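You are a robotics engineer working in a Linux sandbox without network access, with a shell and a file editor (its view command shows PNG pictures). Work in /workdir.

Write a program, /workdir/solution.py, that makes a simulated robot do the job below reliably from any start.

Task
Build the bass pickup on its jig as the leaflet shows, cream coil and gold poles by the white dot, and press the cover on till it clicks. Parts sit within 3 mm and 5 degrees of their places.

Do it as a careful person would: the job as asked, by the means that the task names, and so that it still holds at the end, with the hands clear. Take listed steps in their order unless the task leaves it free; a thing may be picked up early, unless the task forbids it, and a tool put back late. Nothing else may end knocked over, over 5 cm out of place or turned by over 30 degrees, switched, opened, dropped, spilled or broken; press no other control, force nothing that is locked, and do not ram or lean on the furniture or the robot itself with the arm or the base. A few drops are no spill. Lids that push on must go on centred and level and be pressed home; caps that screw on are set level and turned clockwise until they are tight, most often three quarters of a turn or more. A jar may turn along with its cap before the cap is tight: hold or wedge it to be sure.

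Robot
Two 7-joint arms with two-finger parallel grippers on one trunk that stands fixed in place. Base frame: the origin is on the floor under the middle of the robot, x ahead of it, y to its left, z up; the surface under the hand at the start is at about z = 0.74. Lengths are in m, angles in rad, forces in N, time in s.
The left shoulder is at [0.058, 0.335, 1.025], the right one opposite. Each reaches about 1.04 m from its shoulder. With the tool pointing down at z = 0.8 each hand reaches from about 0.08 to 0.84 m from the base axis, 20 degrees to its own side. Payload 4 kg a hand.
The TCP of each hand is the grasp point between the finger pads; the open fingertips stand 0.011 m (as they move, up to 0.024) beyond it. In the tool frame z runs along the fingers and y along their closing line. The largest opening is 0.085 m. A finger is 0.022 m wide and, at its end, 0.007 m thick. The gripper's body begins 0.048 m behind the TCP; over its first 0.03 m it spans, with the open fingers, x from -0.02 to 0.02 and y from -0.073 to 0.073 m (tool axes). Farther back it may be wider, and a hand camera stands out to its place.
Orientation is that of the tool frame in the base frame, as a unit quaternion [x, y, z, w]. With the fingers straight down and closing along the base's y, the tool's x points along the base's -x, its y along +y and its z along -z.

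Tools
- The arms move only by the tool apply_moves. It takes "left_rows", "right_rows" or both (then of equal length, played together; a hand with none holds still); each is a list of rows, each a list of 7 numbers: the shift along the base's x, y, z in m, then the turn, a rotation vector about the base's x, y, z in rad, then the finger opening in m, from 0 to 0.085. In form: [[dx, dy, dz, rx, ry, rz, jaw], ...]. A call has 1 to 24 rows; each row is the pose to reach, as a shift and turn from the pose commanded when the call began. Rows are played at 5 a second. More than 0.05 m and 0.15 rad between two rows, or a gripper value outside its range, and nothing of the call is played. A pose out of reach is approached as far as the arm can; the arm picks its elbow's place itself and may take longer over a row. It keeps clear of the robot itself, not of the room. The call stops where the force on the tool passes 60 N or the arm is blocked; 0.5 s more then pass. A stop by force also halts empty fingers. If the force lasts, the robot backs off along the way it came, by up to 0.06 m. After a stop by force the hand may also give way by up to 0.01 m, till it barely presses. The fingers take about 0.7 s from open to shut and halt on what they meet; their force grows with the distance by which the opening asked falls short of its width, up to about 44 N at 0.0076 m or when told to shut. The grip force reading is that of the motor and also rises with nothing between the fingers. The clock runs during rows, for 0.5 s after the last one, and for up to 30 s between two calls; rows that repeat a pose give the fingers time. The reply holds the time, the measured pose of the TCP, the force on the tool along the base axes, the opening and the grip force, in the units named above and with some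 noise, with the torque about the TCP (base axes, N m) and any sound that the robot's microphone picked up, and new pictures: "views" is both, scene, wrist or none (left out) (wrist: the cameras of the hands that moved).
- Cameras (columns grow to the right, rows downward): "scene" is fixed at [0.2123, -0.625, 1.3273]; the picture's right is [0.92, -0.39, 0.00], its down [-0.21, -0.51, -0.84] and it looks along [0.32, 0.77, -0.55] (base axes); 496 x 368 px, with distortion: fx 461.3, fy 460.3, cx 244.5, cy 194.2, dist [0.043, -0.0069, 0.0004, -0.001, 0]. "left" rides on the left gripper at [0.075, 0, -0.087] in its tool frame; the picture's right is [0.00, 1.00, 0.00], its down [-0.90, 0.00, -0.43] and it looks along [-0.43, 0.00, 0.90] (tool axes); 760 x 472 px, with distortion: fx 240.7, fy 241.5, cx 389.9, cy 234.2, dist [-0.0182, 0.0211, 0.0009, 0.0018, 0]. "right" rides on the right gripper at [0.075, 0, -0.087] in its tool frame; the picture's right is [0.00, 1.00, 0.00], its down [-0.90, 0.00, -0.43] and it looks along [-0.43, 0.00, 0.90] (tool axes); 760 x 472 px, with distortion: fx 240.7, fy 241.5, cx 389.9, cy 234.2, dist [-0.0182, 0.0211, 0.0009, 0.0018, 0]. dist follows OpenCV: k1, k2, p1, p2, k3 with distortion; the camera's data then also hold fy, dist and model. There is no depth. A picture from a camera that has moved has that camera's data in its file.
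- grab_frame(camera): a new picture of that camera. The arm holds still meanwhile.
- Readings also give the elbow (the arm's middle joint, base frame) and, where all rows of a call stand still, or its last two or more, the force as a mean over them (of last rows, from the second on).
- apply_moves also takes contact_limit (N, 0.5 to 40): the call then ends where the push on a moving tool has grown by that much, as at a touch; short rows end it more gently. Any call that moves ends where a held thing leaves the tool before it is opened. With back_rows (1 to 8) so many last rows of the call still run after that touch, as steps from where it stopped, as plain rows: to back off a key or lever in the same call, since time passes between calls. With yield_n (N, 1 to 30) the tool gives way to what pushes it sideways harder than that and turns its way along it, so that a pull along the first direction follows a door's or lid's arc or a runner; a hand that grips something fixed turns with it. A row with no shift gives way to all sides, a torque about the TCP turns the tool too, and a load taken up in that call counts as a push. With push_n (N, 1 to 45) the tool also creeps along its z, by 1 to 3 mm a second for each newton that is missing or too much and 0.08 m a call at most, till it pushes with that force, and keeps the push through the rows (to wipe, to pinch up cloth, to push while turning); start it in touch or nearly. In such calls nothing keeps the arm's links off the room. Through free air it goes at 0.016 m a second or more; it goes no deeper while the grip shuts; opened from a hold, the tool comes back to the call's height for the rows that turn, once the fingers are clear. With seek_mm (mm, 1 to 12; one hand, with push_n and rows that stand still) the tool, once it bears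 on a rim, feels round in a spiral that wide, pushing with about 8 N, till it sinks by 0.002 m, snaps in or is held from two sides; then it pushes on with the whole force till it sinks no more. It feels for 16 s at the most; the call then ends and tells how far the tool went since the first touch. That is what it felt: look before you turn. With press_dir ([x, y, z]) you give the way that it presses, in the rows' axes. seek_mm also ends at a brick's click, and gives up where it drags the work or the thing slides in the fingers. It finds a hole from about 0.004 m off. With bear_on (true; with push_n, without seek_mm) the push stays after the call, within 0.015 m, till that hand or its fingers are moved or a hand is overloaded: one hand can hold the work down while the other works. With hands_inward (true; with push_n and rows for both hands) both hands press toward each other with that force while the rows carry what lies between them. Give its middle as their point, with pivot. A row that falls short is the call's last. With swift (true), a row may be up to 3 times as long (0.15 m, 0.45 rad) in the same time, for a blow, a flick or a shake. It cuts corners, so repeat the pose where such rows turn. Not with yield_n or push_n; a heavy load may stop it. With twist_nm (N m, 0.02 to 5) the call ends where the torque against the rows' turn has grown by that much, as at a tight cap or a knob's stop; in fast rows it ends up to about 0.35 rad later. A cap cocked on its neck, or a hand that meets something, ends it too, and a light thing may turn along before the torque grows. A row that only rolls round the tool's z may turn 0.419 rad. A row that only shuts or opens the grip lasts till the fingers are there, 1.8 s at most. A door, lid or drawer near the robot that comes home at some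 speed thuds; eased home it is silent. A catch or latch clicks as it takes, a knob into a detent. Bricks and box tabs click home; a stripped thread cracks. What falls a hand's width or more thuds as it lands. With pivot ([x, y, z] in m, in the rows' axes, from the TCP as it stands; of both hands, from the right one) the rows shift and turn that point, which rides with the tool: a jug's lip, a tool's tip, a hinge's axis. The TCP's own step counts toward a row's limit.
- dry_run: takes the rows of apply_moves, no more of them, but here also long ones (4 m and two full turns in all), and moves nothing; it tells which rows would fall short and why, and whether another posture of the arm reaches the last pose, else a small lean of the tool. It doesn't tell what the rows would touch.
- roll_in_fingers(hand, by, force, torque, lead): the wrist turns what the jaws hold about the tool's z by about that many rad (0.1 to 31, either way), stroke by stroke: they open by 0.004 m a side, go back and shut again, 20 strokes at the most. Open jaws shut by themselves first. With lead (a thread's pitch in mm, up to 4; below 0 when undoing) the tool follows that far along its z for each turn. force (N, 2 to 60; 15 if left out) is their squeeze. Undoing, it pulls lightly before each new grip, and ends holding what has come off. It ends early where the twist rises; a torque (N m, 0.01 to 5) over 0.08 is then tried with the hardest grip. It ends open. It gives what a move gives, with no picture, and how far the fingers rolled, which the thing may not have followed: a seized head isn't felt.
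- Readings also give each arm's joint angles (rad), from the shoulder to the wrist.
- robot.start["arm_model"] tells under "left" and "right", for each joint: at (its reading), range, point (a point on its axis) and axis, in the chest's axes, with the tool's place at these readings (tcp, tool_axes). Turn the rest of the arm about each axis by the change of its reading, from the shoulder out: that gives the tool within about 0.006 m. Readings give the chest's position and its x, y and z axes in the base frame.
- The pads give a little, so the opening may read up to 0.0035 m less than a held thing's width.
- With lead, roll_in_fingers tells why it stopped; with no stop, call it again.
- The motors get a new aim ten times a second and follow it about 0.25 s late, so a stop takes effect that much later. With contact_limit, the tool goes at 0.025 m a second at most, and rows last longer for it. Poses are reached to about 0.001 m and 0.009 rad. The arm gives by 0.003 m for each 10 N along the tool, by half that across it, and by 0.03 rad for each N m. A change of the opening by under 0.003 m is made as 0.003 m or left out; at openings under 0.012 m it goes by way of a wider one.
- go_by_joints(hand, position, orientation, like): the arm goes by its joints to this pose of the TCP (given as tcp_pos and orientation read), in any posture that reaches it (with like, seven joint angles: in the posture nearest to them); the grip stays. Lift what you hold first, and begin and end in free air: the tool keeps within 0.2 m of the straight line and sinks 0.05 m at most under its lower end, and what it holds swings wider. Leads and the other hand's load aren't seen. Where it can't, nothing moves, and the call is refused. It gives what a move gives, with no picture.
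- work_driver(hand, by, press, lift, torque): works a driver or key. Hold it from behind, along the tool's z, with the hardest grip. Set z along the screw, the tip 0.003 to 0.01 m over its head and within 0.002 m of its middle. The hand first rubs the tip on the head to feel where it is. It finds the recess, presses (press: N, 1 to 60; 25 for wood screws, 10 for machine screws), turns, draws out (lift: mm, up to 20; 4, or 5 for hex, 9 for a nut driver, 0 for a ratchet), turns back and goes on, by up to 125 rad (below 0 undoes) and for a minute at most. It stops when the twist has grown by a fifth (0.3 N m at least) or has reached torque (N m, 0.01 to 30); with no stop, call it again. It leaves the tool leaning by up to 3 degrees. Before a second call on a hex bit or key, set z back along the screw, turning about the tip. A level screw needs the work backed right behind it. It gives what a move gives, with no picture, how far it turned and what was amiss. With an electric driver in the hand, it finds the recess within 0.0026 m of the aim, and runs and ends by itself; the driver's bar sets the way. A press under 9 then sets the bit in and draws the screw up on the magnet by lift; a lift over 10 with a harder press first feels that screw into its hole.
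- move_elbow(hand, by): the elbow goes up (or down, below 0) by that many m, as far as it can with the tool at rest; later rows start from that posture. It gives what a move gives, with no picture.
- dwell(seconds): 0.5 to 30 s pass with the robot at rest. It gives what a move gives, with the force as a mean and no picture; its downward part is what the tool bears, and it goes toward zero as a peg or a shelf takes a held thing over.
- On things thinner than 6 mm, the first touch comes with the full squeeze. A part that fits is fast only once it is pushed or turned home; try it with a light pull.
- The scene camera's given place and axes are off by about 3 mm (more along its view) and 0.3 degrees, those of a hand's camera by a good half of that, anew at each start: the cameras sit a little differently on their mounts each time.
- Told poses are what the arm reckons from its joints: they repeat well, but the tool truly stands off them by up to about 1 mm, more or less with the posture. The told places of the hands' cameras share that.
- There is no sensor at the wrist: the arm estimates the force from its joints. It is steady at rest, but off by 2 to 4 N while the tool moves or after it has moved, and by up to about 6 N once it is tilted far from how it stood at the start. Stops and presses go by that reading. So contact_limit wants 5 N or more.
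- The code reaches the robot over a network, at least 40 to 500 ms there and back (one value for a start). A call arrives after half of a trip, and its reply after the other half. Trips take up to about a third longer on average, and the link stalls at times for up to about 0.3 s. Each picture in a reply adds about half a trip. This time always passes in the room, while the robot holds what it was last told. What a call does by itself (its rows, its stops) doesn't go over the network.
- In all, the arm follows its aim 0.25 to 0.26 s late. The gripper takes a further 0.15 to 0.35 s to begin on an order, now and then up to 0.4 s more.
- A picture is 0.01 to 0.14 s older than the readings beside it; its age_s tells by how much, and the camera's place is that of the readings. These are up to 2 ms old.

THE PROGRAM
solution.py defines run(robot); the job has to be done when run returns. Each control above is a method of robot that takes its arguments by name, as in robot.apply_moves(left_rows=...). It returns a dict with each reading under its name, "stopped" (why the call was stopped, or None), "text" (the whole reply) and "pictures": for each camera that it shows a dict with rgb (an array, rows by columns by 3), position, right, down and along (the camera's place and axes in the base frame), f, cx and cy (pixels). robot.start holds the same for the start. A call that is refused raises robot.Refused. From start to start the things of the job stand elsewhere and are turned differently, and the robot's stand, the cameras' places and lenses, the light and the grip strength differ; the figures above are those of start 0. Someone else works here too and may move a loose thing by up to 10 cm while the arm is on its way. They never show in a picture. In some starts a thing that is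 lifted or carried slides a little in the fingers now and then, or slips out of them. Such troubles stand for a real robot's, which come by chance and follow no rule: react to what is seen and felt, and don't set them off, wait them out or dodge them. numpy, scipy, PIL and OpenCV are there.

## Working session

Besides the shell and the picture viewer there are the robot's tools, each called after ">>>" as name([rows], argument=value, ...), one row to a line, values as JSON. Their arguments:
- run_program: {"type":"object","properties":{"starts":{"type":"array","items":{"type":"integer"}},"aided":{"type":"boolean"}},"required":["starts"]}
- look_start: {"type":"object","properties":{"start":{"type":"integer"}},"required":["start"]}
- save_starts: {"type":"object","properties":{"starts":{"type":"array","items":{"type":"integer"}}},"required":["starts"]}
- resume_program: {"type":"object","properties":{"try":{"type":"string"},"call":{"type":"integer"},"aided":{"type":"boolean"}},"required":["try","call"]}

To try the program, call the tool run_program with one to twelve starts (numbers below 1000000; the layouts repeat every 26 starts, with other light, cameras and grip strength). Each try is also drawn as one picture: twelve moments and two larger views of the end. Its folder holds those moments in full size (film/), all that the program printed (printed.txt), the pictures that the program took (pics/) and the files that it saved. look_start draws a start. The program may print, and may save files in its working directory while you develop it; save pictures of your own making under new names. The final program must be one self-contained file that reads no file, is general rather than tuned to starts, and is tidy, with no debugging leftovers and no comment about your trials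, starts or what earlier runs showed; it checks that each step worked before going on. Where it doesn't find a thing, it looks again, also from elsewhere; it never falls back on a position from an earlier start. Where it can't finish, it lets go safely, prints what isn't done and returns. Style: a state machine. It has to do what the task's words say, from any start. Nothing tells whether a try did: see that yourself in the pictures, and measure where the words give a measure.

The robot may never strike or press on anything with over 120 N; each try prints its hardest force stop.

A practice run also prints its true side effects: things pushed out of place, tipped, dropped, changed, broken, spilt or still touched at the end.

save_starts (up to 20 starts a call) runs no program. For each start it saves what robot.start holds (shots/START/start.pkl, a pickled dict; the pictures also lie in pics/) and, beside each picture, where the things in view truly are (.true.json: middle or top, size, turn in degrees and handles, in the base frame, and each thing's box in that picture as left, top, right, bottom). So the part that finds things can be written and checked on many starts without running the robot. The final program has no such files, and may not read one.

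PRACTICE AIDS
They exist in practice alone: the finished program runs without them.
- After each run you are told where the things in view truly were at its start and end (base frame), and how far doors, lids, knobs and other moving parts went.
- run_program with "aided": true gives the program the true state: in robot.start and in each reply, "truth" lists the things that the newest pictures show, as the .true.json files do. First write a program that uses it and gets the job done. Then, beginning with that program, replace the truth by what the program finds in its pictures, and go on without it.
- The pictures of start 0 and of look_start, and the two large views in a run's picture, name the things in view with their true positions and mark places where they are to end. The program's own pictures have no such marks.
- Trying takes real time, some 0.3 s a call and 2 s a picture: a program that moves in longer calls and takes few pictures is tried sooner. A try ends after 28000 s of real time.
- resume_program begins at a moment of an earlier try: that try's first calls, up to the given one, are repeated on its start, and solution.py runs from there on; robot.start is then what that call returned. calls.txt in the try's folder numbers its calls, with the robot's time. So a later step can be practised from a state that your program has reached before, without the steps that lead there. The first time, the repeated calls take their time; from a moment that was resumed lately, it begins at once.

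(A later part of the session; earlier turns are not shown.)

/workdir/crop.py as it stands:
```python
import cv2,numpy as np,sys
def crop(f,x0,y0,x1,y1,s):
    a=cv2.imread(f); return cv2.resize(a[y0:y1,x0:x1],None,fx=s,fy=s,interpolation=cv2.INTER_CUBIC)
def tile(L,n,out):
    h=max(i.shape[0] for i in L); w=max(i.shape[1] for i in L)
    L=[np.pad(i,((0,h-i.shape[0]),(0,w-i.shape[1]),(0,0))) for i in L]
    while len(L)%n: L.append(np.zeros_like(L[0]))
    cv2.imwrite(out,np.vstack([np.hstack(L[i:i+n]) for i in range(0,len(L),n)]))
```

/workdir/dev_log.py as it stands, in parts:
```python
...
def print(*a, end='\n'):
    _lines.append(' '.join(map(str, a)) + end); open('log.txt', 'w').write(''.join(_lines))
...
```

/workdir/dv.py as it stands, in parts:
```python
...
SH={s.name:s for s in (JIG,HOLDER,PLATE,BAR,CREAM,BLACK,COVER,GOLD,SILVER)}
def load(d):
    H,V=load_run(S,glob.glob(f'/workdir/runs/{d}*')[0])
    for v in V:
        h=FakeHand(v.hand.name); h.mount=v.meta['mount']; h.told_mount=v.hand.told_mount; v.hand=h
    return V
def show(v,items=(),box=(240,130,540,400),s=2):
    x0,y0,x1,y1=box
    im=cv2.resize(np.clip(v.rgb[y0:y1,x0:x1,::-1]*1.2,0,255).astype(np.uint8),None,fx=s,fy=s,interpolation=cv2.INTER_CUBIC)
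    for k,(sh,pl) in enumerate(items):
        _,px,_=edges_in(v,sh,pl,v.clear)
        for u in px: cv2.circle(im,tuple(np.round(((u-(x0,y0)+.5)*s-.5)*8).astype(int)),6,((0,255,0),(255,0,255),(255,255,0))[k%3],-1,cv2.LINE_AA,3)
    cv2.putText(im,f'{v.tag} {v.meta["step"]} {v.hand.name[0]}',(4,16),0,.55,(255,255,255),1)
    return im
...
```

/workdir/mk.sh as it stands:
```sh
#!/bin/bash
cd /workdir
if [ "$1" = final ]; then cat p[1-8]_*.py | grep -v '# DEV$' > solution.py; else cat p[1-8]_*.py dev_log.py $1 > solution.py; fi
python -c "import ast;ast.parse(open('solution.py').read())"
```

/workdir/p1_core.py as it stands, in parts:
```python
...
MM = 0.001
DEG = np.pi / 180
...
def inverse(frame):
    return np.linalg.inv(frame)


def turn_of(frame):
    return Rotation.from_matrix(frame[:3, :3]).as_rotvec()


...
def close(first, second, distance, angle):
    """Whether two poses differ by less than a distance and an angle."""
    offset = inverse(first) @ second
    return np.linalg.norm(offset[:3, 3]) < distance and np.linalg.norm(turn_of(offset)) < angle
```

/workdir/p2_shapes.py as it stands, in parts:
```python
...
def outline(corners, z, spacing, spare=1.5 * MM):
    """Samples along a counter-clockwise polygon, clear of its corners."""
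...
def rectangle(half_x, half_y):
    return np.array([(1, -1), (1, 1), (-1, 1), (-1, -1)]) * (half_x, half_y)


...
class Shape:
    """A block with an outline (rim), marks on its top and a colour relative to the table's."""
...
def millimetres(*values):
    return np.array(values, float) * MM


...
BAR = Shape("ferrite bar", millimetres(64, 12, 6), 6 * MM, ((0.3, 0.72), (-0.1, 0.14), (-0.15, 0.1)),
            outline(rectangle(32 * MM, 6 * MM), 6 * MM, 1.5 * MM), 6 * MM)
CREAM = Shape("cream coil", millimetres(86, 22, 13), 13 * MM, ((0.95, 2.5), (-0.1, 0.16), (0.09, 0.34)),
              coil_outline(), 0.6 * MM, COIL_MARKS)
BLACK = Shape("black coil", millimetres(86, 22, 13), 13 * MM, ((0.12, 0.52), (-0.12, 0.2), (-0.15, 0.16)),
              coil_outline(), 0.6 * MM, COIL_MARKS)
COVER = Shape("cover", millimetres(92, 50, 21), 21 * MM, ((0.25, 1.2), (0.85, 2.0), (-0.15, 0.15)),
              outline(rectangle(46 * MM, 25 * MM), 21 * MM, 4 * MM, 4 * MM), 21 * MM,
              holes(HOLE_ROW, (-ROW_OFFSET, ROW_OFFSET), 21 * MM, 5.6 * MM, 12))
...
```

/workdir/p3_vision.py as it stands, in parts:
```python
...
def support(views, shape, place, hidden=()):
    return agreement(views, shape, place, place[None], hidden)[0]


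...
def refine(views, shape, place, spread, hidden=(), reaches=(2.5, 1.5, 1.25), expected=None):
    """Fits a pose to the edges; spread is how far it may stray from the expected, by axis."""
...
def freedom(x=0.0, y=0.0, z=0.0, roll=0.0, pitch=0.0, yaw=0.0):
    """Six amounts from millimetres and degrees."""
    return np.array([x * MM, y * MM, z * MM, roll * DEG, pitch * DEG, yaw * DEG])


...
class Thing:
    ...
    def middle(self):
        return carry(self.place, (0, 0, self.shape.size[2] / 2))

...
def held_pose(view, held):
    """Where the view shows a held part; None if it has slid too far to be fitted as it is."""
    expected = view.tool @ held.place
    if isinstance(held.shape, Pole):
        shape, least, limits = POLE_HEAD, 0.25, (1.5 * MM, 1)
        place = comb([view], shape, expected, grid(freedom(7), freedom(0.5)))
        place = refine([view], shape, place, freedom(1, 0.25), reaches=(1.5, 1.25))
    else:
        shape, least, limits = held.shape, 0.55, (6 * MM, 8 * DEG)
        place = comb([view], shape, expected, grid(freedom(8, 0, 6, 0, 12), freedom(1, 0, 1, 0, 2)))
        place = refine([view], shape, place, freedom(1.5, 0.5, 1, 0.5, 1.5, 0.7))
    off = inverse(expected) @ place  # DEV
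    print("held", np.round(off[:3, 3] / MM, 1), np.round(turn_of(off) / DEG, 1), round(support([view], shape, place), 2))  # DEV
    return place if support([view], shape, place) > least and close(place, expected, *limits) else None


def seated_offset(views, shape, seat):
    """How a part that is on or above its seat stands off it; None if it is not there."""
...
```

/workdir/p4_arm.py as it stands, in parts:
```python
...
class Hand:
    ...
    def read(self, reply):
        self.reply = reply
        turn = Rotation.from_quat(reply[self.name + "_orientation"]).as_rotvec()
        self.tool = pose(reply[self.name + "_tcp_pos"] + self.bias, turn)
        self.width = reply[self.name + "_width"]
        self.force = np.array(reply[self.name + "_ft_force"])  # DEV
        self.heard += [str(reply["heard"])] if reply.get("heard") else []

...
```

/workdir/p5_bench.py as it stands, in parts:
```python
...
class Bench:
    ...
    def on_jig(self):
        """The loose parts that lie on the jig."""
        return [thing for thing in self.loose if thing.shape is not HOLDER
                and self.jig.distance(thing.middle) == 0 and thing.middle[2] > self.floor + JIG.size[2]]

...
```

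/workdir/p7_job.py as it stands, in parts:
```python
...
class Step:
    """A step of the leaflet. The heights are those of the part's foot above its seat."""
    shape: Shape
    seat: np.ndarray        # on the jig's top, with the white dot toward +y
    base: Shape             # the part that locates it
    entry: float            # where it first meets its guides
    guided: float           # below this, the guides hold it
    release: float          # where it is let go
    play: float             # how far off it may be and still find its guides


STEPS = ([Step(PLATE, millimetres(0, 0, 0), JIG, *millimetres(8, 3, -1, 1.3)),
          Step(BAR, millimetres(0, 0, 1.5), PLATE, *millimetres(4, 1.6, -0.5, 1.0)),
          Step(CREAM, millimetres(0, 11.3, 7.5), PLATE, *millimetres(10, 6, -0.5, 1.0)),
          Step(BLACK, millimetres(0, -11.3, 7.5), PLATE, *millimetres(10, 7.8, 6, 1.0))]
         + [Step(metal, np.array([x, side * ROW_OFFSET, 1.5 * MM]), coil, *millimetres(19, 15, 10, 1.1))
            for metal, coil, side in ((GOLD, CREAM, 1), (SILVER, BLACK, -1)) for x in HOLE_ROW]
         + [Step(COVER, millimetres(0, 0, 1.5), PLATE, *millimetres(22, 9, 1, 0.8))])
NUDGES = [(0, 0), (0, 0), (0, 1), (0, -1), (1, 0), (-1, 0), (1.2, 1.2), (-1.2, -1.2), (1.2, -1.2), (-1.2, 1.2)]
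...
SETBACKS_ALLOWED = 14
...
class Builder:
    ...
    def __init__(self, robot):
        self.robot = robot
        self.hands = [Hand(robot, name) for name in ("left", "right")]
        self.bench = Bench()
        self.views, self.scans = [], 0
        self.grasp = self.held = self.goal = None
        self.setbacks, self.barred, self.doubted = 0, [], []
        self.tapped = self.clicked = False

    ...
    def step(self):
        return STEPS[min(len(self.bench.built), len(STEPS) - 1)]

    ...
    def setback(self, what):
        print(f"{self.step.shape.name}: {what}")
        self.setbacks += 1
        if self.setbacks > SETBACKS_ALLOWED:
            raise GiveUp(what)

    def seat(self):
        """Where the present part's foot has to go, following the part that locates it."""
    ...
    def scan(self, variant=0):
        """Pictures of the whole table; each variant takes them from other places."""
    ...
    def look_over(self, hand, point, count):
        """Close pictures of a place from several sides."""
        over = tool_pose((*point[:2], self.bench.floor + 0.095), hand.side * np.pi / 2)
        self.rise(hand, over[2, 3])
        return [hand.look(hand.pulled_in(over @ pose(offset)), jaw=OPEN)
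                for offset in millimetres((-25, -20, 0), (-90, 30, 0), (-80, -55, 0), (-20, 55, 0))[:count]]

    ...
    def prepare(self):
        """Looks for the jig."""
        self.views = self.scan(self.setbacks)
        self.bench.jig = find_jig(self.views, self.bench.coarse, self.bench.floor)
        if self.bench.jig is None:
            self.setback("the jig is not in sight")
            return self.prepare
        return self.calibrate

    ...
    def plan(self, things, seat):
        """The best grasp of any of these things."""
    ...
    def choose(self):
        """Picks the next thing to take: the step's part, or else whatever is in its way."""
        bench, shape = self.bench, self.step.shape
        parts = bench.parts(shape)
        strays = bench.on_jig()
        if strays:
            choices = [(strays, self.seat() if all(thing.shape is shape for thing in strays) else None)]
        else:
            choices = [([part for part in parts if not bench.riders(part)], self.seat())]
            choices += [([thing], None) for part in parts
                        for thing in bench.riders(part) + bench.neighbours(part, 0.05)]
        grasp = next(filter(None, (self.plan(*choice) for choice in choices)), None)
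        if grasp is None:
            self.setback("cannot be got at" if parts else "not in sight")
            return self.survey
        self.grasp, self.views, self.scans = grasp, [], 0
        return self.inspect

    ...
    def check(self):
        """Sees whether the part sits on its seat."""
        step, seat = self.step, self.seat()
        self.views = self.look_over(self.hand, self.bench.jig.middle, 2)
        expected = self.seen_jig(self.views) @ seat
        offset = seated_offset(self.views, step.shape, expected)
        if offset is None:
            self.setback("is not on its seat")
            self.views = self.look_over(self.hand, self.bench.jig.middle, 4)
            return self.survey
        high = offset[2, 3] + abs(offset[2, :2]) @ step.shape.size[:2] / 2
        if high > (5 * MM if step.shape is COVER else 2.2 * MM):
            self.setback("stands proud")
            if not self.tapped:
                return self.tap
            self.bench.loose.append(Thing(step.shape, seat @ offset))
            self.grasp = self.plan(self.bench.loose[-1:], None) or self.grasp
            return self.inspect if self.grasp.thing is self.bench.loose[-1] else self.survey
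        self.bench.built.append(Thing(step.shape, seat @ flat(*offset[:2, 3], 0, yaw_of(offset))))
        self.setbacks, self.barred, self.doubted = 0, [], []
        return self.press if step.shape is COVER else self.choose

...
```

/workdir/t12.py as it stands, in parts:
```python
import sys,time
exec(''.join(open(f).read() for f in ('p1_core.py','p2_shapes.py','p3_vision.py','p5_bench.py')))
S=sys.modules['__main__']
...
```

```bash
cd /workdir && cat > t13.py <<'EOF'
from dv import *
import dv
ims=[]
for d in ('013_start1','013_start8'):
    V=load(d)
    for i,v in enumerate(V):
        if v.tag=='align' and v.meta['step']<=2:
            nm,pl=v.meta['held']; sh=SH[nm]; exp=v.tool@pl
            a=refine([v],sh,exp,freedom(1.5,0.5,0.01,0.01,0.01,0.7))
            b=refine([v],sh,a,freedom(1.5,0.5,2,0.5,2,0.7))
            f=lambda p:(np.round((inverse(exp)@p)[:3,3]/MM,2),np.round(turn_of(inverse(exp)@p)/DEG,2),round(support([v],sh,p),2))
            print(d,i,nm,f(a),f(b))
            if nm=='ferrite bar': ims+= [show(v,[],(340,190,440,360),4),show(v,[(sh,a)],(340,190,440,360),4)]
tile(ims[:4],4,'v/a.png')
EOF
python t13.py
```

```text
013_start1 21 base plate (array([ 0.22, -0.13, -0.  ]), array([-0. ,  0. ,  0.1]), np.float64(0.85)) (array([ 0.24, -0.13,  0.02]), array([-0.22,  0.23,  0.1 ]), np.float64(0.85))
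013_start1 26 ferrite bar (array([ 0.25,  0.25, -0.  ]), array([-0.  ,  0.  ,  0.25]), np.float64(0.81)) (array([ 0.89,  0.3 , -1.35]), array([ 0.01, -0.14,  0.35]), np.float64(0.82))
013_start1 30 cream coil (array([ 0.35,  0.  , -0.  ]), array([ 0.  ,  0.  , -0.06]), np.float64(0.96)) (array([ 0.48, -0.  , -0.24]), array([-0.01,  0.1 , -0.05]), np.float64(0.96))
013_start1 37 cream coil (array([ 0.45,  0.02, -0.  ]), array([-0.  ,  0.  ,  0.04]), np.float64(0.97)) (array([ 0.54, -0.  , -0.19]), array([-0.09,  0.14,  0.04]), np.float64(0.97))
013_start1 44 cream coil (array([ 0.19,  0.01, -0.  ]), array([0., 0., 0.]), np.float64(0.96)) (array([ 0.35, -0.  , -0.29]), array([-0.05,  0.08,  0.  ]), np.float64(0.96))
013_start1 51 cream coil (array([-0.14,  0.03, -0.  ]), array([ 0.  ,  0.  , -0.02]), np.float64(0.96)) (array([ 0.25,  0.01, -0.63]), array([-0.04,  0.05, -0.01]), np.float64(0.96))
013_start1 58 cream coil (array([ 0.07,  0.02, -0.  ]), array([0., 0., 0.]), np.float64(0.96)) (array([ 0.25,  0.01, -0.31]), array([-0.02,  0.11,  0.02]), np.float64(0.97))
013_start1 65 cream coil (array([ 0.23,  0.01, -0.  ]), array([0.  , 0.  , 0.04]), np.float64(0.96)) (array([ 0.35,  0.01, -0.21]), array([0.01, 0.05, 0.05]), np.float64(0.96))
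013_start1 72 cream coil (array([-0.1 ,  0.02, -0.  ]), array([ 0.  ,  0.  , -0.01]), np.float64(0.97)) (array([ 0.25,  0.  , -0.53]), array([-0.04, -0.01, -0.01]), np.float64(0.97))
013_start1 79 cream coil (array([ 0.1 ,  0.01, -0.  ]), array([-0.  ,  0.  , -0.05]), np.float64(0.96)) (array([ 0.22, -0.  , -0.19]), array([-0.07,  0.  , -0.04]), np.float64(0.96))
013_start8 21 base plate (array([0.3 , 0.08, 0.  ]), array([ 0.  , -0.  ,  0.15]), np.float64(0.86)) (array([0.26, 0.08, 0.09]), array([0.03, 0.02, 0.15]), np.float64(0.86))
013_start8 25 ferrite bar (array([ 0.13,  0.13, -0.  ]), array([-0. ,  0. , -0.1]), np.float64(0.81)) (array([ 0.39,  0.13, -0.83]), array([-0.03,  0.45, -0.14]), np.float64(0.81))
013_start8 32 ferrite bar (array([-0.29,  0.3 , -0.  ]), array([-0.  ,  0.  ,  0.13]), np.float64(0.86)) (array([ 0.17,  0.22, -0.93]), array([ 0.04, -0.07, -0.11]), np.float64(0.86))
013_start8 36 cream coil (array([-0.06,  0.1 , -0.  ]), array([ 0.  ,  0.  , -0.06]), np.float64(0.97)) (array([ 0.07,  0.12, -0.25]), array([ 0.05,  0.15, -0.04]), np.float64(0.97))
013_start8 43 cream coil (array([-0.29,  0.11,  0.  ]), array([ 0.  , -0.  ,  0.09]), np.float64(0.97)) (array([-0.21,  0.12, -0.06]), array([ 0.03, -0.32,  0.09]), np.float64(0.98))
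013_start8 50 cream coil (array([-0.14,  0.12, -0.  ]), array([0.  , 0.  , 0.06]), np.float64(0.97)) (array([-0.04,  0.12, -0.14]), array([ 0.05, -0.09,  0.04]), np.float64(0.97))
013_start8 57 cream coil (array([ 0.42,  0.13, -0.  ]), array([0.  , 0.  , 0.07]), np.float64(0.97)) (array([ 0.47,  0.14, -0.11]), array([0.03, 0.04, 0.07]), np.float64(0.97))
013_start8 64 cream coil (array([0.17, 0.12, 0.  ]), array([-0.,  0.,  0.]), np.float64(0.97)) (array([0.04, 0.12, 0.17]), array([0.01, 0.18, 0.  ]), np.float64(0.97))
013_start8 71 cream coil (array([ 0.04,  0.1 , -0.  ]), array([0.  , 0.  , 0.06]), np.float64(0.98)) (array([ 0.05,  0.12, -0.04]), array([0.04, 0.1 , 0.07]), np.float64(0.98))
013_start8 78 cream coil (array([ 0.15,  0.12, -0.  ]), array([-0.  ,  0.  , -0.08]), np.float64(0.97)) (array([ 0.18,  0.12, -0.07]), array([ 0.02,  0.08, -0.09]), np.float64(0.97))
013_start8 85 cream coil (array([ 0.07,  0.12, -0.  ]), array([ 0.  , -0.  ,  0.33]), np.float64(0.97)) (array([ 0.23,  0.13, -0.2 ]), array([ 0.04, -0.14,  0.33]), np.float64(0.97))
```

View /workdir/v/a.png

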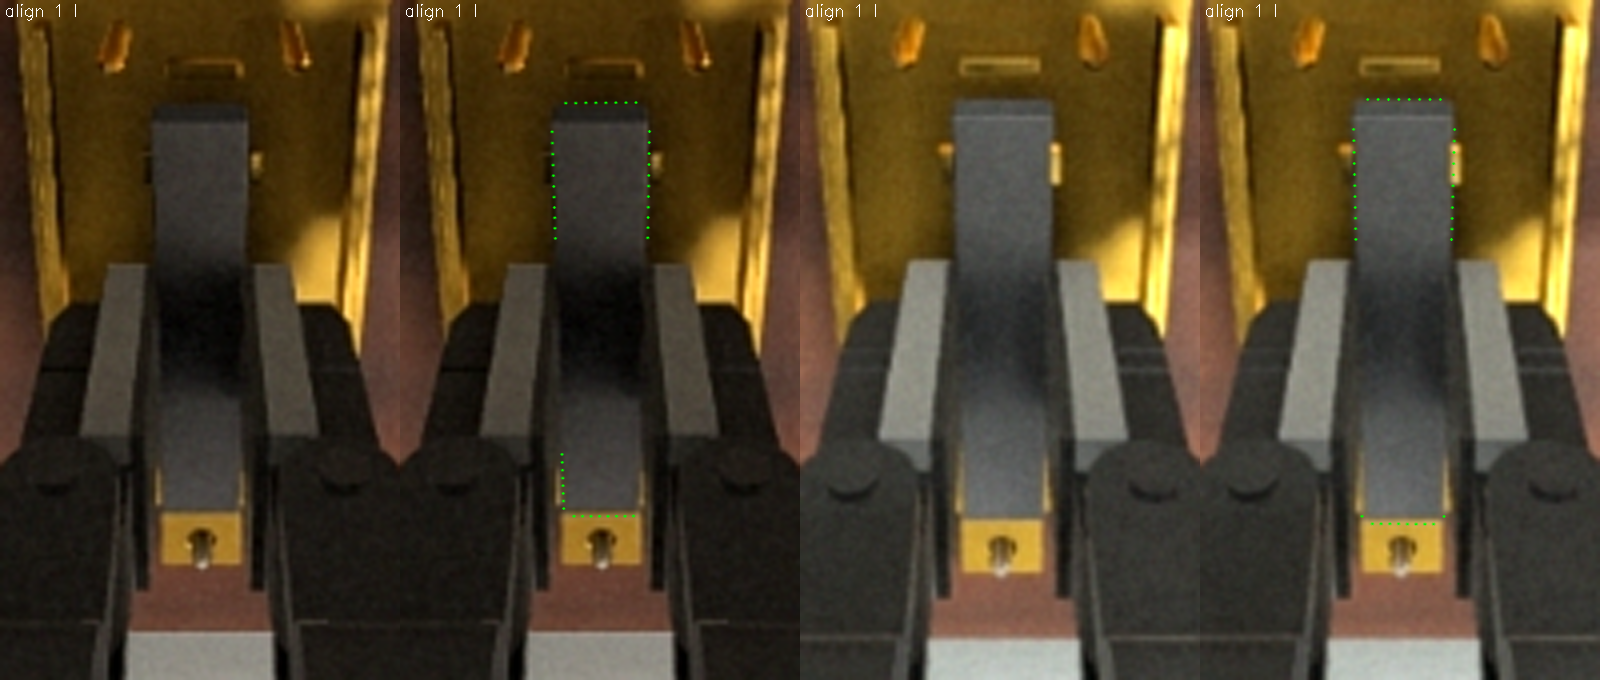

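```bash
cd /workdir && cat > t14.py <<'EOF'
from dv import *
data=[]
for d in ('013_start1','013_start8'):
    V=load(d)
    for i,v in enumerate(V):
        if v.meta['step']==1 and v.tag=='align':
            nm,pl=v.meta['held']; data.append(('held',[v],v.tool@pl))
        if v.meta['step']==1 and v.tag=='inspect':
            nm,pl=v.meta['thing']; data.append(('insp',[v],pl))
def mk(hx,hy,z,w): return Shape("bar", millimetres(64, 12, 6), 6 * MM, BAR.colour, outline(rectangle(hx * MM, hy * MM), z * MM, 1.5 * MM), w * MM)
for kind in ('held','insp'):
  res=[]
  for hx,hy,z,w in product((31.4,31.6,31.8,32),(5.7,5.85,6),(5.4,5.7,6),(5,5.5,6)):
    sh=mk(hx,hy,z,min(w,z)); m=[]
    for k,vs,pl in data:
        if k==kind:
            p=refine(vs,sh,pl,freedom(1.5,1,yaw=1)); m.append(support(vs,sh,p))
    res.append((round(np.mean(m),3),hx,hy,z,w))
  print(kind,sorted(res)[::-1][:8],[r for r in res if r[1:]==(32,6,6,6)])
EOF
python t14.py
```

```text
held [(np.float64(0.897), 32, 6, 5.4, 5), (np.float64(0.876), 31.8, 6, 6, 5), (np.float64(0.869), 32, 6, 5.4, 6), (np.float64(0.869), 32, 6, 5.4, 5.5), (np.float64(0.868), 31.8, 6, 5.4, 5), (np.float64(0.866), 31.6, 6, 5.4, 5), (np.float64(0.864), 31.6, 6, 5.7, 5), (np.float64(0.863), 31.8, 5.7, 6, 5)] [(np.float64(0.831), 32, 6, 6, 6)]
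insp [(np.float64(0.857), 31.8, 6, 6, 5), (np.float64(0.856), 31.8, 6, 6, 5.5), (np.float64(0.856), 31.8, 6, 5.7, 5.5), (np.float64(0.856), 31.6, 6, 6, 5.5), (np.float64(0.856), 31.4, 6, 6, 6), (np.float64(0.855), 32, 6, 5.7, 5), (np.float64(0.855), 31.8, 6, 5.7, 6), (np.float64(0.855), 31.8, 6, 5.7, 5)] [(np.float64(0.849), 32, 6, 6, 6)]
```

```bash
cd /workdir && python - <<'EOF'
import re
def sub(f,a,b):
    s=open(f).read(); assert s.count(a)==1,(f,a,s.count(a)); open(f,'w').write(s.replace(a,b))
sub('p2_shapes.py',"outline(rectangle(32 * MM, 6 * MM), 6 * MM, 1.5 * MM), 6 * MM)","outline(rectangle(31.85 * MM, 5.95 * MM), 5.65 * MM, 1.5 * MM), 5.2 * MM)")
sub('p3_vision.py',"""        place = refine([view], shape, place, freedom(1.5, 0.5, 1, 0.5, 1.5, 0.7))
""","""        place = refine([view], shape, place, freedom(1.5, 0.5, 1, 0.5, 1.5, 0.7))
        unmoved = refine([view], shape, expected, freedom(1, 0.5, yaw=0.7))
        print("free", np.round((inverse(expected) @ place)[:3, 3] / MM, 1), round(support([view], shape, place), 2), end=" ")  # DEV
        if (support([view], shape, unmoved) > support([view], shape, place) - 0.08
                and close(unmoved, expected, 1.2 * MM, 2 * DEG)):
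            place = unmoved
""")
sub('p7_job.py',"millimetres((-25, -20, 0), (-90, 30, 0), (-80, -55, 0), (-20, 55, 0))","millimetres((-35, -55, 0), (-75, 55, 0), (-95, -35, 0), (-15, 35, 0))")
sub('p7_job.py',"""    play: float             # how far off it may be and still find its guides
""","""    play: float             # how far off it may be and still find its guides
    proud: float            # how high its highest corner may seem to be once it is let go
""")
sub('p7_job.py',"millimetres(8, 3, -1, 1.3)","millimetres(8, 3, -1, 1.3, 2.5)")
sub('p7_job.py',"millimetres(4, 1.6, -0.5, 1.0)","millimetres(4, 1.2, -0.5, 1.0, 1.2)")
sub('p7_job.py',"millimetres(10, 6, -0.5, 1.0)","millimetres(10, 6, -0.5, 1.0, 1.8)")
sub('p7_job.py',"millimetres(10, 7.8, 6, 1.0)","millimetres(10, 7.8, 6, 1.0, 1.8)")
sub('p7_job.py',"millimetres(19, 15, 10, 1.1)","millimetres(19, 15, 10, 1.1, 2.5)")
sub('p7_job.py',"millimetres(22, 9, 1, 0.8)","millimetres(22, 9, 1, 0.8, 5)")
sub('p7_job.py',"""        high = offset[2, 3] + abs(offset[2, :2]) @ step.shape.size[:2] / 2
        if high > (5 * MM if step.shape is COVER else 2.2 * MM):
            self.setback("stands proud")
            if not self.tapped:
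                return self.tap
            self.bench.loose.append(Thing(step.shape, seat @ offset))
            self.grasp = self.plan(self.bench.loose[-1:], None) or self.grasp
            return self.inspect if self.grasp.thing is self.bench.loose[-1] else self.survey
""","""        if max(0, offset[2, 3]) + abs(offset[2, :2]) @ step.shape.size[:2] / 2 > step.proud:
            self.setback("stands proud")
            if not self.tapped:
                return self.tap
            self.bench.loose.append(Thing(step.shape, seat @ offset))
            self.refits += 1
            if self.refits % 2 == 0 and step.shape in (BAR, CREAM, BLACK):
                self.bench.loose.append(self.bench.built.pop())
            return self.choose
""")
sub('p7_job.py',"self.setbacks, self.barred, self.doubted = 0, [], []\n        return self.press","self.refits, self.barred, self.doubted = 0, [], []\n        return self.press")
sub('p7_job.py',"self.setbacks, self.barred, self.doubted = 0, [], []\n","self.setbacks = [0] * (len(STEPS) + 1)\n        self.refits, self.barred, self.doubted = 0, [], []\n")
sub('p7_job.py',"""        self.setbacks += 1
        if self.setbacks > SETBACKS_ALLOWED:""","""        self.setbacks[len(self.bench.built)] += 1
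        if max(self.setbacks) > SETBACKS_ALLOWED:""")
sub('p7_job.py',"self.scan(self.setbacks)","self.scan(self.setbacks[0])")
sub('p7_job.py',"""        strays = bench.on_jig()
        if strays:
            choices = [(strays, self.seat() if all(thing.shape is shape for thing in strays) else None)]
""","""        strays = sorted(bench.on_jig(), key=lambda thing: -thing.middle[2])
        if strays:
            choices = [([thing], None) for thing in strays]
""")
EOF
./mk.sh
```

```text
(no output)
```

>>> run_program(starts=[0,1,8,17])

```text
start 0: the program ran to its end; ended at 512 s after 287 calls; force stops 0; side effects: none; picture: runs/014_start0/film.png
truly, at the start (base frame, m): brass base plate middle [0.43, 0.239, 0.749], turned 160.0 degrees; ferrite bar middle [0.404, 0.07, 0.743], turned 92.0 degrees; cream coil middle [0.607, 0.268, 0.746], turned 177.0 degrees; black coil middle [0.713, 0.117, 0.746], turned 52.0 degrees; gold pole piece middle [0.686, -0.168, 0.751], turned -69.0 degrees; gold pole piece middle [0.398, -0.053, 0.751], turned 13.0 degrees; gold pole piece middle [0.526, 0.172, 0.751], turned -147.0 degrees; gold pole piece middle [0.492, 0.006, 0.751], turned -131.0 degrees; silver pole piece middle [0.645, 0.078, 0.751], turned -160.0 degrees; silver pole piece middle [0.52, -0.202, 0.751], turned -104.0 degrees; silver pole piece middle [0.47, -0.202, 0.751], turned 155.0 degrees; silver pole piece middle [0.464, 0.068, 0.751], turned 156.0 degrees; pickup cover middle [0.71, -0.058, 0.751], turned 178.0 degrees; pole holder middle [0.573, -0.13, 0.747], turned 0.0 degrees
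truly, at the end (base frame, m): brass base plate middle [0.588, 0.035, 0.769], turned 90.0 degrees; ferrite bar middle [0.588, 0.036, 0.765], turned 91.0 degrees; cream coil middle [0.577, 0.035, 0.774], turned 90.0 degrees; black coil middle [0.6, 0.035, 0.774], turned 90.0 degrees; gold pole piece middle [0.577, 0.007, 0.773], turned -8.0 degrees; gold pole piece middle [0.576, 0.026, 0.773], turned -167.0 degrees; gold pole piece middle [0.577, 0.045, 0.773], turned -134.0 degrees; silver pole piece middle [0.645, 0.078, 0.751], turned -160.0 degrees; silver pole piece middle [0.52, -0.202, 0.751], turned -104.0 degrees; silver pole piece middle [0.464, 0.068, 0.751], turned 156.0 degrees; pickup cover middle [0.71, -0.058, 0.751], turned 178.0 degrees; switch tip middle [0.521, -0.5, 0.806], turned -90.0 degrees; knurled nut middle [0.521, -0.5, 0.791], turned -90.0 degrees; new panel middle [0.529, -0.555, 0.784], turned -82.0 degrees; black knob middle [0.537, -0.608, 0.805], turned -90.0 degrees; knurled nut middle [0.537, -0.608, 0.791], turned -90.0 degrees
Stopped (has shifted in the fingers). Not done: gold pole, gold pole, silver pole, silver pole, silver pole, silver pole, cover, pressing the cover ho | setbacks: 17

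start 1: the program ran to its end; ended at 973 s after 289 calls; force stops 0; side effects: none; picture: runs/014_start1/film.png
truly, at the start (base frame, m): brass base plate middle [0.469, 0.155, 0.749], turned -113.0 degrees; ferrite bar middle [0.598, -0.01, 0.743], turned -6.0 degrees; cream coil middle [0.596, 0.274, 0.746], turned -118.0 degrees; black coil middle [0.719, 0.192, 0.746], turned 154.0 degrees; gold pole piece middle [0.726, -0.019, 0.751], turned 32.0 degrees; gold pole piece middle [0.582, 0.018, 0.751], turned 68.0 degrees; gold pole piece middle [0.494, -0.033, 0.751], turned 32.0 degrees; gold pole piece middle [0.447, -0.062, 0.751], turned 63.0 degrees; silver pole piece middle [0.523, 0.039, 0.751], turned 100.0 degrees; silver pole piece middle [0.557, 0.088, 0.751], turned -9.0 degrees; silver pole piece middle [0.535, -0.118, 0.751], turned -66.0 degrees; silver pole piece middle [0.627, -0.001, 0.756], turned 74.0 degrees; pickup cover middle [0.773, -0.158, 0.751], turned 10.0 degrees; pole holder middle [0.623, -0.08, 0.747], turned 0.0 degrees; switch tip middle [0.571, -0.449, 0.806], turned -90.0 degrees; knurled nut middle [0.571, -0.449, 0.791], turned -90.0 degrees
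truly, at the end (base frame, m): brass base plate middle [0.638, 0.085, 0.769], turned -90.0 degrees; silver pole piece middle [0.628, 0.006, 0.765], turned -1.0 degrees; pickup cover middle [0.773, -0.158, 0.751], turned 10.0 degrees; switch tip middle [0.571, -0.449, 0.806], turned -90.0 degrees; knurled nut middle [0.571, -0.449, 0.791], turned -90.0 degrees; black knob middle [0.578, -0.499, 0.805], turned -90.0 degrees; knurled nut middle [0.578, -0.499, 0.791], turned -90.0 degrees; new panel middle [0.579, -0.505, 0.784], turned -82.0 degrees; black knob middle [0.587, -0.558, 0.805], turned -90.0 degrees; guitar body middle [0.673, -0.418, 0.774], turned -90.0 degrees; cracked panel middle [0.628, -0.677, 0.754], turned 0.0 degrees; panel rest middle [0.628, -0.677, 0.745], turned 0.0 degrees
Stopped (not in sight). Not done: silver pole, cover, pressing the cover home | setbacks: 17

start 8: the program ran to its end; ended at 585 s after 280 calls; force stops 0; side effects: none; picture: runs/014_start8/film.png
truly, at the start (base frame, m): brass base plate middle [0.455, 0.304, 0.749], turned -74.0 degrees; ferrite bar middle [0.543, 0.237, 0.743], turned -100.0 degrees; cream coil middle [0.616, 0.325, 0.746], turned -92.0 degrees; black coil middle [0.701, 0.159, 0.746], turned 57.0 degrees; gold pole piece middle [0.476, 0.115, 0.751], turned 20.0 degrees; gold pole piece middle [0.32, -0.039, 0.751], turned -44.0 degrees; gold pole piece middle [0.438, -0.212, 0.751], turned 101.0 degrees; gold pole piece middle [0.553, -0.174, 0.751], turned -106.0 degrees; silver pole piece middle [0.517, 0.221, 0.745], turned 85.0 degrees; silver pole piece middle [0.429, 0.095, 0.751], turned 55.0 degrees; silver pole piece middle [0.381, 0.136, 0.751],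 turned -14.0 degrees; silver pole piece middle [0.731, -0.049, 0.751], turned 113.0 degrees; pickup cover middle [0.704, -0.117, 0.751], turned 89.0 degrees; pole holder middle [0.573, -0.08, 0.747], turned 0.0 degrees; switch tip middle [0.521, -0.45, 0.806], turned -90.0 degrees; knurled nut middle [0.521, -0.45, 0.791], turned -90.0 degrees
truly, at the end (base frame, m): brass base plate middle [0.588, 0.085, 0.769], turned -90.0 degrees; cream coil middle [0.577, 0.085, 0.774], turned -90.0 degrees; black coil middle [0.6, 0.085, 0.774], turned 90.0 degrees; gold pole piece middle [0.577, 0.056, 0.773], turned 11.0 degrees; gold pole piece middle [0.577, 0.113, 0.773], turned -13.0 degrees; gold pole piece middle [0.577, 0.075, 0.773], turned 110.0 degrees; gold pole piece middle [0.577, 0.094, 0.773], turned -91.0 degrees; silver pole piece middle [0.6, 0.113, 0.773], turned -92.0 degrees; silver pole piece middle [0.6, 0.075, 0.773], turned 46.0 degrees; silver pole piece middle [0.6, 0.056, 0.773], turned -13.0 degrees; silver pole piece middle [0.6, 0.094, 0.773], turned 102.0 degrees; pickup cover middle [0.588, 0.085, 0.773], turned 90.0 degrees; switch tip middle [0.521, -0.45, 0.806], turned -90.0 degrees; knurled nut middle [0.521, -0.45, 0.791], turned -90.0 degrees; black knob middle [0.528, -0.499, 0.805], turned -90.0 degrees; new panel middle [0.529, -0.505, 0.784], turned -82.0 degrees
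The pickup is built and its cover has clicked home. | setbacks: 7

start 17: the program ran to its end; ended at 670 s after 351 calls; force stops 0; side effects: none; picture: runs/014_start17/film.png
truly, at the start (base frame, m): brass base plate middle [0.46, -0.134, 0.749], turned -147.0 degrees; ferrite bar middle [0.554, 0.022, 0.743], turned -171.0 degrees; cream coil middle [0.684, 0.132, 0.746], turned 52.0 degrees; black coil middle [0.777, 0.115, 0.746], turned 48.0 degrees; gold pole piece middle [0.548, -0.104, 0.751], turned -32.0 degrees; gold pole piece middle [0.558, -0.133, 0.751], turned -117.0 degrees; gold pole piece middle [0.699, -0.063, 0.751], turned 143.0 degrees; gold pole piece middle [0.495, -0.229, 0.751], turned 179.0 degrees; silver pole piece middle [0.537, 0.019, 0.757], turned 23.0 degrees; silver pole piece middle [0.775, -0.242, 0.751], turned -151.0 degrees; silver pole piece middle [0.548, -0.032, 0.751], turned 54.0 degrees; silver pole piece middle [0.499, 0.033, 0.751], turned 111.0 degrees; pickup cover middle [0.774, -0.033, 0.751], turned -100.0 degrees; pole holder middle [0.623, -0.18, 0.747], turned 0.0 degrees
truly, at the end (base frame, m): brass base plate middle [0.638, -0.015, 0.769], turned -90.0 degrees; ferrite bar middle [0.638, -0.014, 0.765], turned -90.0 degrees; cream coil middle [0.627, -0.014, 0.774], turned 90.0 degrees; black coil middle [0.65, -0.015, 0.774], turned 90.0 degrees; gold pole piece middle [0.627, -0.024, 0.773], turned -37.0 degrees; gold pole piece middle [0.627, -0.005, 0.773], turned -68.0 degrees; gold pole piece middle [0.627, 0.014, 0.773], turned -142.0 degrees; gold pole piece middle [0.627, -0.043, 0.773], turned -163.0 degrees; silver pole piece middle [0.65, -0.043,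 0.773], turned 18.0 degrees; silver pole piece middle [0.65, -0.024, 0.773], turned 46.0 degrees; silver pole piece middle [0.65, -0.005, 0.773], turned 106.0 degrees; pickup cover middle [0.638, -0.015, 0.773], turned -90.0 degrees; black knob middle [0.578, -0.599, 0.805], turned -90.0 degrees; new panel middle [0.579, -0.605, 0.784], turned -82.0 degrees; black knob middle [0.587, -0.658, 0.805], turned -90.0 degrees; knurled nut middle [0.587, -0.658, 0.791], turned -90.0 degrees
The pickup is built and its cover has clicked home. | setbacks: 7
```

```bash
cd /workdir && cat > lg.py <<'EOF'
import sys,glob
# compact log: one line per pick
for d in sys.argv[1:]:
    print('#####',d)
    s=open(glob.glob(f'runs/{d}')[0]+'/log.txt').read()
    s=s.replace('-0. ','0 ').replace('0. ','0 ').replace('-0.]','0]').replace('fits True','').replace('lean [0 0]','').replace('lean [0  0]','').replace('pick short','pick').replace('insert (0, 0)','ins').replace('inspect','insp').replace('has shifted in the fingers','SHIFTED')
    import re
    s=re.sub(r'\n(?!==|  stock)',' | ',s); s=re.sub(r' +',' ',s); s=s.replace('[ ','[').replace(' ]',']')
    print(s)
EOF
python lg.py 014_start0 014_start1 | cut -c1-330
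```

```text
##### 014_start0
left bias [-0.2 0.2 -0.2] 0.739899999999983 | right bias [0.2 -0.2 0.2] 0.739899999999983
 stock pol[574,-129,747] cov[711,-57,750] bas[430,240,749] cre[606,269,746] bla[712,117,746] fer[404,71,743] gol[492,6,751] gol[398,-52,751] gol[526,172,751] gol[686,-167,751] sil[470,-202,751] sil[520,-201,751] sil[464,69,751] sil[645,79,751]
== [0] v20 t=62.7 base plate [430 240 749.] left twist 175 open 59 cost 0.4 | insp [0.3 -0.4 0] 0.93 | pick -0.3 width 0.0451 | free [0.1 0.2 -0.2] 0.87 held [0.1 0.2 0] [0 0 0.] 0.86 | ! insert left False ['stopped in row 6 (left hand): the held thing left the tool; the commanded pose is now the measured one'] | ins 6.7 [0.4 -1
== [1] v24 t=93.0 ferrite bar [404. 71. 743.] left twist 130 lean [0 0.] open 26 cost 0.3 | insp [0.6 -0.8 0] 0.84 | pick 0.0 width 0.0118 | ! align left False ['stopped in row 6 (left hand): the held thing left the tool; the commanded pose is now the measured one'] | ferrite bar: slipped out of the fingers
 stock pol[574,-129,747] cov[711,-57,750] cre[606,269,746] bla[712,117,746] fer[445,62,743] gol[492,6,751] gol[526,172,751] gol[398,-52,751] gol[687,-167,751] sil[464,68,751] sil[470,-202,751] sil[520,-201,751] sil[645,79,751]
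== [1] v40 t=119.8 ferrite bar [445. 62. 743.] left twist 140 lean [0 0] open 26 fits False cost 11.5 [382. 6. 765.] | insp [0.1 0 0] 0.89 | pick -0.5 width 0.0118 | set down short -0.3
== [1] v41 t=146.8 ferrite bar [388. 29. 743.] left twist 118 lean [0 0.] open 26 cost 0.3 | insp [-0.2 0 0] 0.82 | pick 0.2 width 0.0118 | free [3.1 0 2.1] 0.85 held [0.1 0.2 0] [0 0 -0.1] 0.85 | ins 0.2 [-0.1 0] | seated [0.3 0.2 0.4] [0.5 0.3 0.1] 0.95
== [2] v45 t=164.5 cream coil [606. 269. 746.] left twist 184 open 36 cost 0.6 | insp [1. -0.6 0] 0.98 | pick -0.1 width 0.0218 | free [-0.3 -0.3 -0.7] 0.96 held [0.2 -0.3 0] [0 0 0.1] 0.96 | ins 0.4 [-0.2 -0.1] | seated [0.3 -0.1 0.1] [-0.5 0.2 0.3] 0.97
== [3] v49 t=185.5 black coil [712. 117. 746.] left twist 71 open 36 cost 1.0 | insp [0.5 0 0] 0.9 | pick -0.4 width 0.0218 | free [0.8 0.3 -1.4] 0.84 held [-0.3 0.3 0] [0 0 0.2] 0.84 | ins 7.0 [-0.3 -0.3] | seated [0.2 -0.1 0.1] [0.1 0.1 -0.1] 0.88
== [4] v53 t=203.3 gold pole [398. -52. 751.] right twist 115 lean [0 0.] open 24 cost 0.3 | insp [0.3 -0.5 0] 0.84 | pick 0.1 width 0.0096 | held [-0.1 0.1 0] [0 0 0.] 0.74 | ins 19.4 [-0.6 1.1] | ins 19.3 [-0.7 1.2] | insert (0, 1) 19.2 [-0.9 0.8] | insert (0, -1) 19.1 [-0.7 0.9] | insert (1, 0) 19.1 [-0.6 0.8] | insert (-1, 0
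== [5] v57 t=245.2 gold pole [526. 172. 751.] left twist 124 lean [0 0.] open 24 cost 0.3 | insp [0.3 0.3 0] 0.82 | pick 0.7 width 0.0092 | held [0.4 0.2 0] [0 0 0] 0.5 | ins 9.8 [-0.8 0] | bright 0.69 seated [0 0.6 -0.4] [0 0 0.] 0.76
== [6] v61 t=268.1 gold pole [492. 6. 751.] left twist 127 lean [0 0.] open 24 cost 0.4 | insp [0 -0.2 0] 0.86 | pick 0.1 width 0.0092 | held [6.1 -0.1 0] [0 0 0] 0.41 | gold pole: SHIFTED | set down short -0.1
== [6] v63 t=284.4 gold pole [447. 16. 751.] left twist 114 lean [0 0.] open 24 cost 0.3 | insp [-0.2 0.1 0] 0.86 | pick 0.7 width 0.0092 | held [6.7 -0.1 0] [0 0 0] 0.45 | gold pole: SHIFTED | set down short 0.0
== [6] v65 t=300.2 gold pole [414. 39. 751.] left twist 115 lean [0 0.] open 24 cost 0.3 | insp [0 0.1 0] 0.83 | pick 0.8 width 0.0092 | held [6.4 0 0] [0 0 0] 0.51 | gold pole: SHIFTED | set down short -0.2
== [6] v67 t=316.4 gold pole [448. 16. 751.] left twist 114 lean [0 0.] open 24 cost 0.3 | insp [-0.2 -0.4 0] 0.85 | pick -0.1 width 0.0092 | held [6. -0.1 0] [0 0 0] 0.31 | gold pole: SHIFTED | set down short -0.2
== [6] v69 t=333.1 gold pole [415. 39. 751.] left twist 115 lean [0 0.] open 24 cost 0.3 | insp [0 0.4 0] 0.8 | pick 0.7 width 0.0092 | held [6.8 -0.2 0] [0 0 0] 0.43 | gold pole: SHIFTED | set down short -0.0
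== [6] v71 t=349.9 gold pole [447. 16. 751.] left twist 114 lean [0 0.] open 24 cost 0.3 | insp [-0.2 0.3 0] 0.85 | pick -0.1 width 0.0092 | held [6.2 0 0] [0 0 0] 0.48 | gold pole: SHIFTED | set down short -0.2
== [6] v73 t=366.5 gold pole [412. 37. 751.] left twist 115 lean [0 0.] open 24 cost 0.3 | insp [0 0.5 0] 0.82 | pick 0.6 width 0.0092 | held [6.7 0 0] [0 0 0] 0.49 | gold pole: SHIFTED | set down short -0.2
== [6] v75 t=382.7 gold pole [448. 16. 751.] left twist 114 lean [0 0.] open 24 cost 0.3 | insp [-0.5 -0.2 0] 0.84 | pick 0.3 width 0.0092 | held [6. -0.1 0] [0 0 0] 0.38 | gold pole: SHIFTED | set down short -0.4
== [6] v77 t=398.7 gold pole [415. 39. 751.] left twist 115 lean [0 0.] open 24 cost 0.3 | insp [-0.1 0.3 0] 0.82 | pick 0.8 width 0.0092 | held [7.3 0.1 0] [0 0 0.] 0.52 | gold pole: SHIFTED | set down short -0.0
== [6] v79 t=414.9 gold pole [448. 16. 751.] left twist 114 lean [0 0.] open 24 cost 0.3 | insp [-0.6 0 0] 0.85 | pick 0.1 width 0.0092 | held [6.6 -0.1 0] [0 0 0] 0.46 | gold pole: SHIFTED | set down short 0.1
== [6] v81 t=431.0 gold pole [412. 35. 751.] left twist 115 lean [0 0.] open 24 cost 0.3 | insp [-0.4 0.5 0] 0.82 | pick 0.5 width 0.0092 | held [6.5 0 0] [0 0 0] 0.46 | gold pole: SHIFTED | set down short -0.0
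== [6] v83 t=447.8 gold pole [447. 16. 751.] left twist 114 lean [0 0.] open 24 cost 0.3 | insp [-0.2 -0.2 0] 0.86 | pick 0.6 width 0.0092 | held [6.3 0 0] [0 0 0.] 0.45 | gold pole: SHIFTED | set down short -0.1
== [6] v85 t=464.4 gold pole [412. 35. 751.] left twist 115 lean [0 0.] open 24 cost 0.3 | insp [-0.2 -0.3 0] 0.81 | pick 0.3 width 0.0092 | held [6.2 0 0] [0 0 0] 0.45 | gold pole: SHIFTED | set down short 0.0
== [6] v87 t=480.9 gold pole [448. 16. 751.] left twist 115 lean [0 0.] open 24 cost 0.3 | insp [-0.2 0 0] 0.85 | pick -0.0 width 0.0092 | held [6.5 0 0] [0 0 0] 0.43 | gold pole: SHIFTED | set down short -0.2
== [6] v89 t=496.9 gold pole [412. 35. 751.] left twist 115 lean [0 0.] open 24 cost 0.3 | insp [-0.3 0.2 0] 0.84 | pick -0.4 width 0.0092 | held [7. 0.1 0] [0 0 0.] 0.52 | gold pole: SHIFTED | Stopped (SHIFTED). Not done: gold pole, gold pole, silver pole, silver pole, silver pole, silver pole, cover, pressing the cover home | 
##### 014_start1
left bias [-0.1 -0.1 0] 0.7399499999999963 | right bias [0.1 0.1 0] 0.7399499999999963
 stock pol[623,-80,747] cov[773,-159,750] bas[469,155,749] cre[595,274,746] bla[718,192,746] fer[838,-395,743] gol[494,-33,751] gol[446,-62,751] gol[726,-18,751] gol[582,18,751] sil[557,88,751] sil[523,39,751] sil[534,-118,751] sil[575,-7,745]/90
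== [0] v20 t=63.2 base plate [469. 155. 749.] left twist 91 open 59 cost 0.4 | insp [0.1 0.7 0] 0.86 | pick -0.8 width 0.0452 | free [-0.2 0.2 0.3] 0.86 held [0 0.2 0] [0 0 0] 0.85 | ins -0.3 [-0.3 0] | seated [-0.4 0.1 1.] [-1. 0.6 0] 0.88 | ferrite bar: cannot be got at
 stock pol[623,-80,747] cov[773,-159,750] cre[595,274,746] bla[718,192,746] fer[838,-397,743] gol[447,-61,751] gol[494,-33,751] gol[726,-19,751] gol[582,18,751] sil[557,88,751] sil[523,39,751] sil[535,-117,751] sil[575,-8,745]/90 | ferrite bar: cannot be got at
 stock pol[623,-80,747] cov[772,-158,750] cre[595,274,746] bla[718,192,746] fer[598,-10,743] gol[446,-62,751] gol[493,-33,751] gol[582,18,751] gol[726,-19,751] sil[557,88,751] sil[523,39,751] sil[534,-118,751] sil[629,2,756]/14
== [1] v48 t=138.8 ferrite bar [598. -10 743.] right twist 47 lean [27. 3.] open 19 fits False cost 24.1 [410 63. 769.] | insp [-0.2 -0.5 0] 0.72 | pick -0.5 width 0.0119 | set down short 0.2
== [1] v49 t=174.0 ferrite bar [443. 54. 743.] left twist 201 lean [0 0.] open 26 cost 0.6 | insp [-0.2 -0.4 0] 0.92 | pick -1.2 width 0.0119 | free [2.1 0 -1.4] 0.85 held [-0.2 0 0] [0 0 -0.7] 0.85 | ins 0.4 [0 -0.4] | seated [-0.4 0.3 0] [0.5 0 0.6] 0.94
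== [2] v53 t=199.8 cream coil [595. 274. 746.] left twist 68 open 36 cost 0.6 | insp [-0.2 -0.1 0] 0.97 | pick -0.6 width 0.022 | free [0.7 0.4 -0.4] 0.97 held [0.4 0.4 0] [0 0 0.1] 0.97 | ins 0.4 [0.2 0.3] | seated [0.3 -0.1 0.2] [-0.7 0.1 -0.2] 0.98
== [3] v57 t=219.4 black coil [718. 192. 746.] left twist 166 open 36 cost 0.8 | insp [0.2 -0.4 0] 0.75 | pick -0.7 width 0.022 | free [0.2 0.3 0] 0.82 held [0.2 0.3 0] [0 0 0.2] 0.82 | ins 6.9 [-0.3 0.2] | seated [0.2 0.3 0.2] [0.2 0 -0.4] 0.86
== [4] v61 t=238.6 gold pole [446. -62. 751.] left twist 121 lean [0 0] open 24 cost 0.4 | insp [0.1 0.2 0] 0.86 | pick -0.8 width 0.0093 | held [0.3 0.2 0] [0 0 0] 0.7 | ins 9.3 [-0.1 0.2] | bright 0.62 seated [-0.5 0.4 0.9] [0 0 0.] 0.86
== [5] v65 t=258.2 gold pole [493. -33. 751.] left twist 115 lean [0 0.] open 24 cost 0.5 | insp [0.6 -0.1 0] 0.85 | pick -0.5 width 0.0093 | held [0.7 0.2 0] [0 0 0] 0.7 | ins 9.1 [0.2 0.2] | bright 0.67 seated [-0.2 0 0.6] [0 0 0.] 0.82
== [6] v69 t=277.6 gold pole [726. -19. 751.] right twist 159 lean [6. 6.] open 24 fits False cost 10.7 [469. 45. 777.] | insp [0 0 0] 0.81 | pick 0.2 width 0.0093 | set down short 0.0
== [6] v70 t=298.6 gold pole [469. 49. 751.] left twist 125 lean [0 0.] open 24 cost 0.4 | insp [-0.4 -0.3 0] 0.81 | pick -1.1 width 0.0093 | held [0.4 0.2 0] [0 0 0.] 0.62 | ins 8.9 [-0.1 0.2] | bright 0.71 seated [0.1 0.2 0.9] [0 0 0] 0.8
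== [7] v74 t=323.3 gold pole [582. 18. 751.] left twist 217 lean [16. 0.] open 24 fits False cost 22.9 [466. 60 776.] | insp [0.1 -0.1 0] 0.7 | pick -0.8 width 0.0093 | set down short -1.1
== [7] v75 t=341.9 gold pole [469. 48. 751.] left twist 125 lean [0 0.] open 24 cost 0.4 | insp [-0.2 -0.1 0] 0.79 | pick -0.2 width 0.0093 | held [0.1 0.1 0] [0 0 0] 0.53 | ins 9.5 [-0.6 0.3] | bright 0.7 seated [0.1 0.3 -0.7] [0 0 0.] 0.74
== [8] v79 t=360.7 silver pole [523. 39. 751.] left twist 123 lean [0 0.] open 24 cost 0.5 | insp [0.3 0.1 0] 0.68 | pick -0.1 width 0.0093 | held [0.1 0.2 0] [0 0 0] 0.46 | ins 9.3 [-0.7 0.3] | bright 1.04 seated [0.4 0.1 0.6] [0 0 0.] 0.91
== [9] v83 t=379.7 silver pole [557. 88. 751.] left twist 116 lean [0 0] open 24 cost 0.5 | insp [-0.1 0.3 0] 0.68 | pick 0.4 width 0.0093 | held [0.2 0.2 0] [0 0 0] 0.49 | ins 9.1 [0.1 -0.1] | bright 1.08 seated [-0.3 0 0.8] [0 0 0.] 0.9
== [10] v87 t=397.7 silver pole [534. -118. 751.] left twist 59 lean [0 0.] open 24 cost 1.8 | insp [0.3 0 0] 0.69 | pick 0.0 width 0.0093 | held [0.8 0.2 0] [0 0 0.] 0.43 | ins 9.6 [-0.6 0.3] | bright 1.1 seated [-0.4 0.6 0.5] [0 0 0] 0.86
== [11] v91 t=418.9 silver pole [629. 2. 756.] right twist 78 lean [0 21.] open 24 fits False cost 17.9 [494. 27. 775.] | insp [0.3 -2.6 0.1] 0.22 | silver pole: not where it was
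 stock pol[623,-80,747] cov[773,-159,750] | silver pole: not in sight
 stock pol[623,-80,747] cov[772,-158,750] | silver pole: not in sight
 stock pol[623,-80,747] cov[772,-158,750] | silver pole: not in sight
 stock pol[623,-80,747] cov[773,-158,750] | silver pole: not in sight
 stock pol[623,-80,747] cov[773,-158,750] | silver pole: not in sight
 stock pol[623,-80,747] cov[773,-158,750] sil[829,-65,745]/90 | silver pole: cannot be got at
 stock pol[623,-80,747] cov[773,-158,750] sil[829,-66,745]/90 | silver pole: cannot be got at
 stock pol[623,-80,747] cov[773,-158,750] sil[829,-66,745]/90 | silver pole: cannot be got at
 stock pol[623,-80,747] cov[773,-158,750] sil[829,-66,745]/90 | silver pole: cannot be got at
 stock pol[623,-80,747] cov[773,-158,750] sil[851,-274,745]/90 | silver pole: cannot be got at
 stock pol[623,-80,747] cov[773,-158,750] sil[829,-66,745]/90 | silver pole: cannot be got at
 stock pol[623,-80,747] cov[773,-158,750] sil[829,-66,745]/90 | silver pole: cannot be got at
 stock pol[623,-80,747] cov[773,-158,750] sil[851,-274,745]/90 | silver pole: cannot be got at
 stock pol[623,-80,747] cov[773,-158,750] | silver pole: not in sight | Stopped (not in sight). Not done: silver pole, cover, pressing the cover home | 
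```

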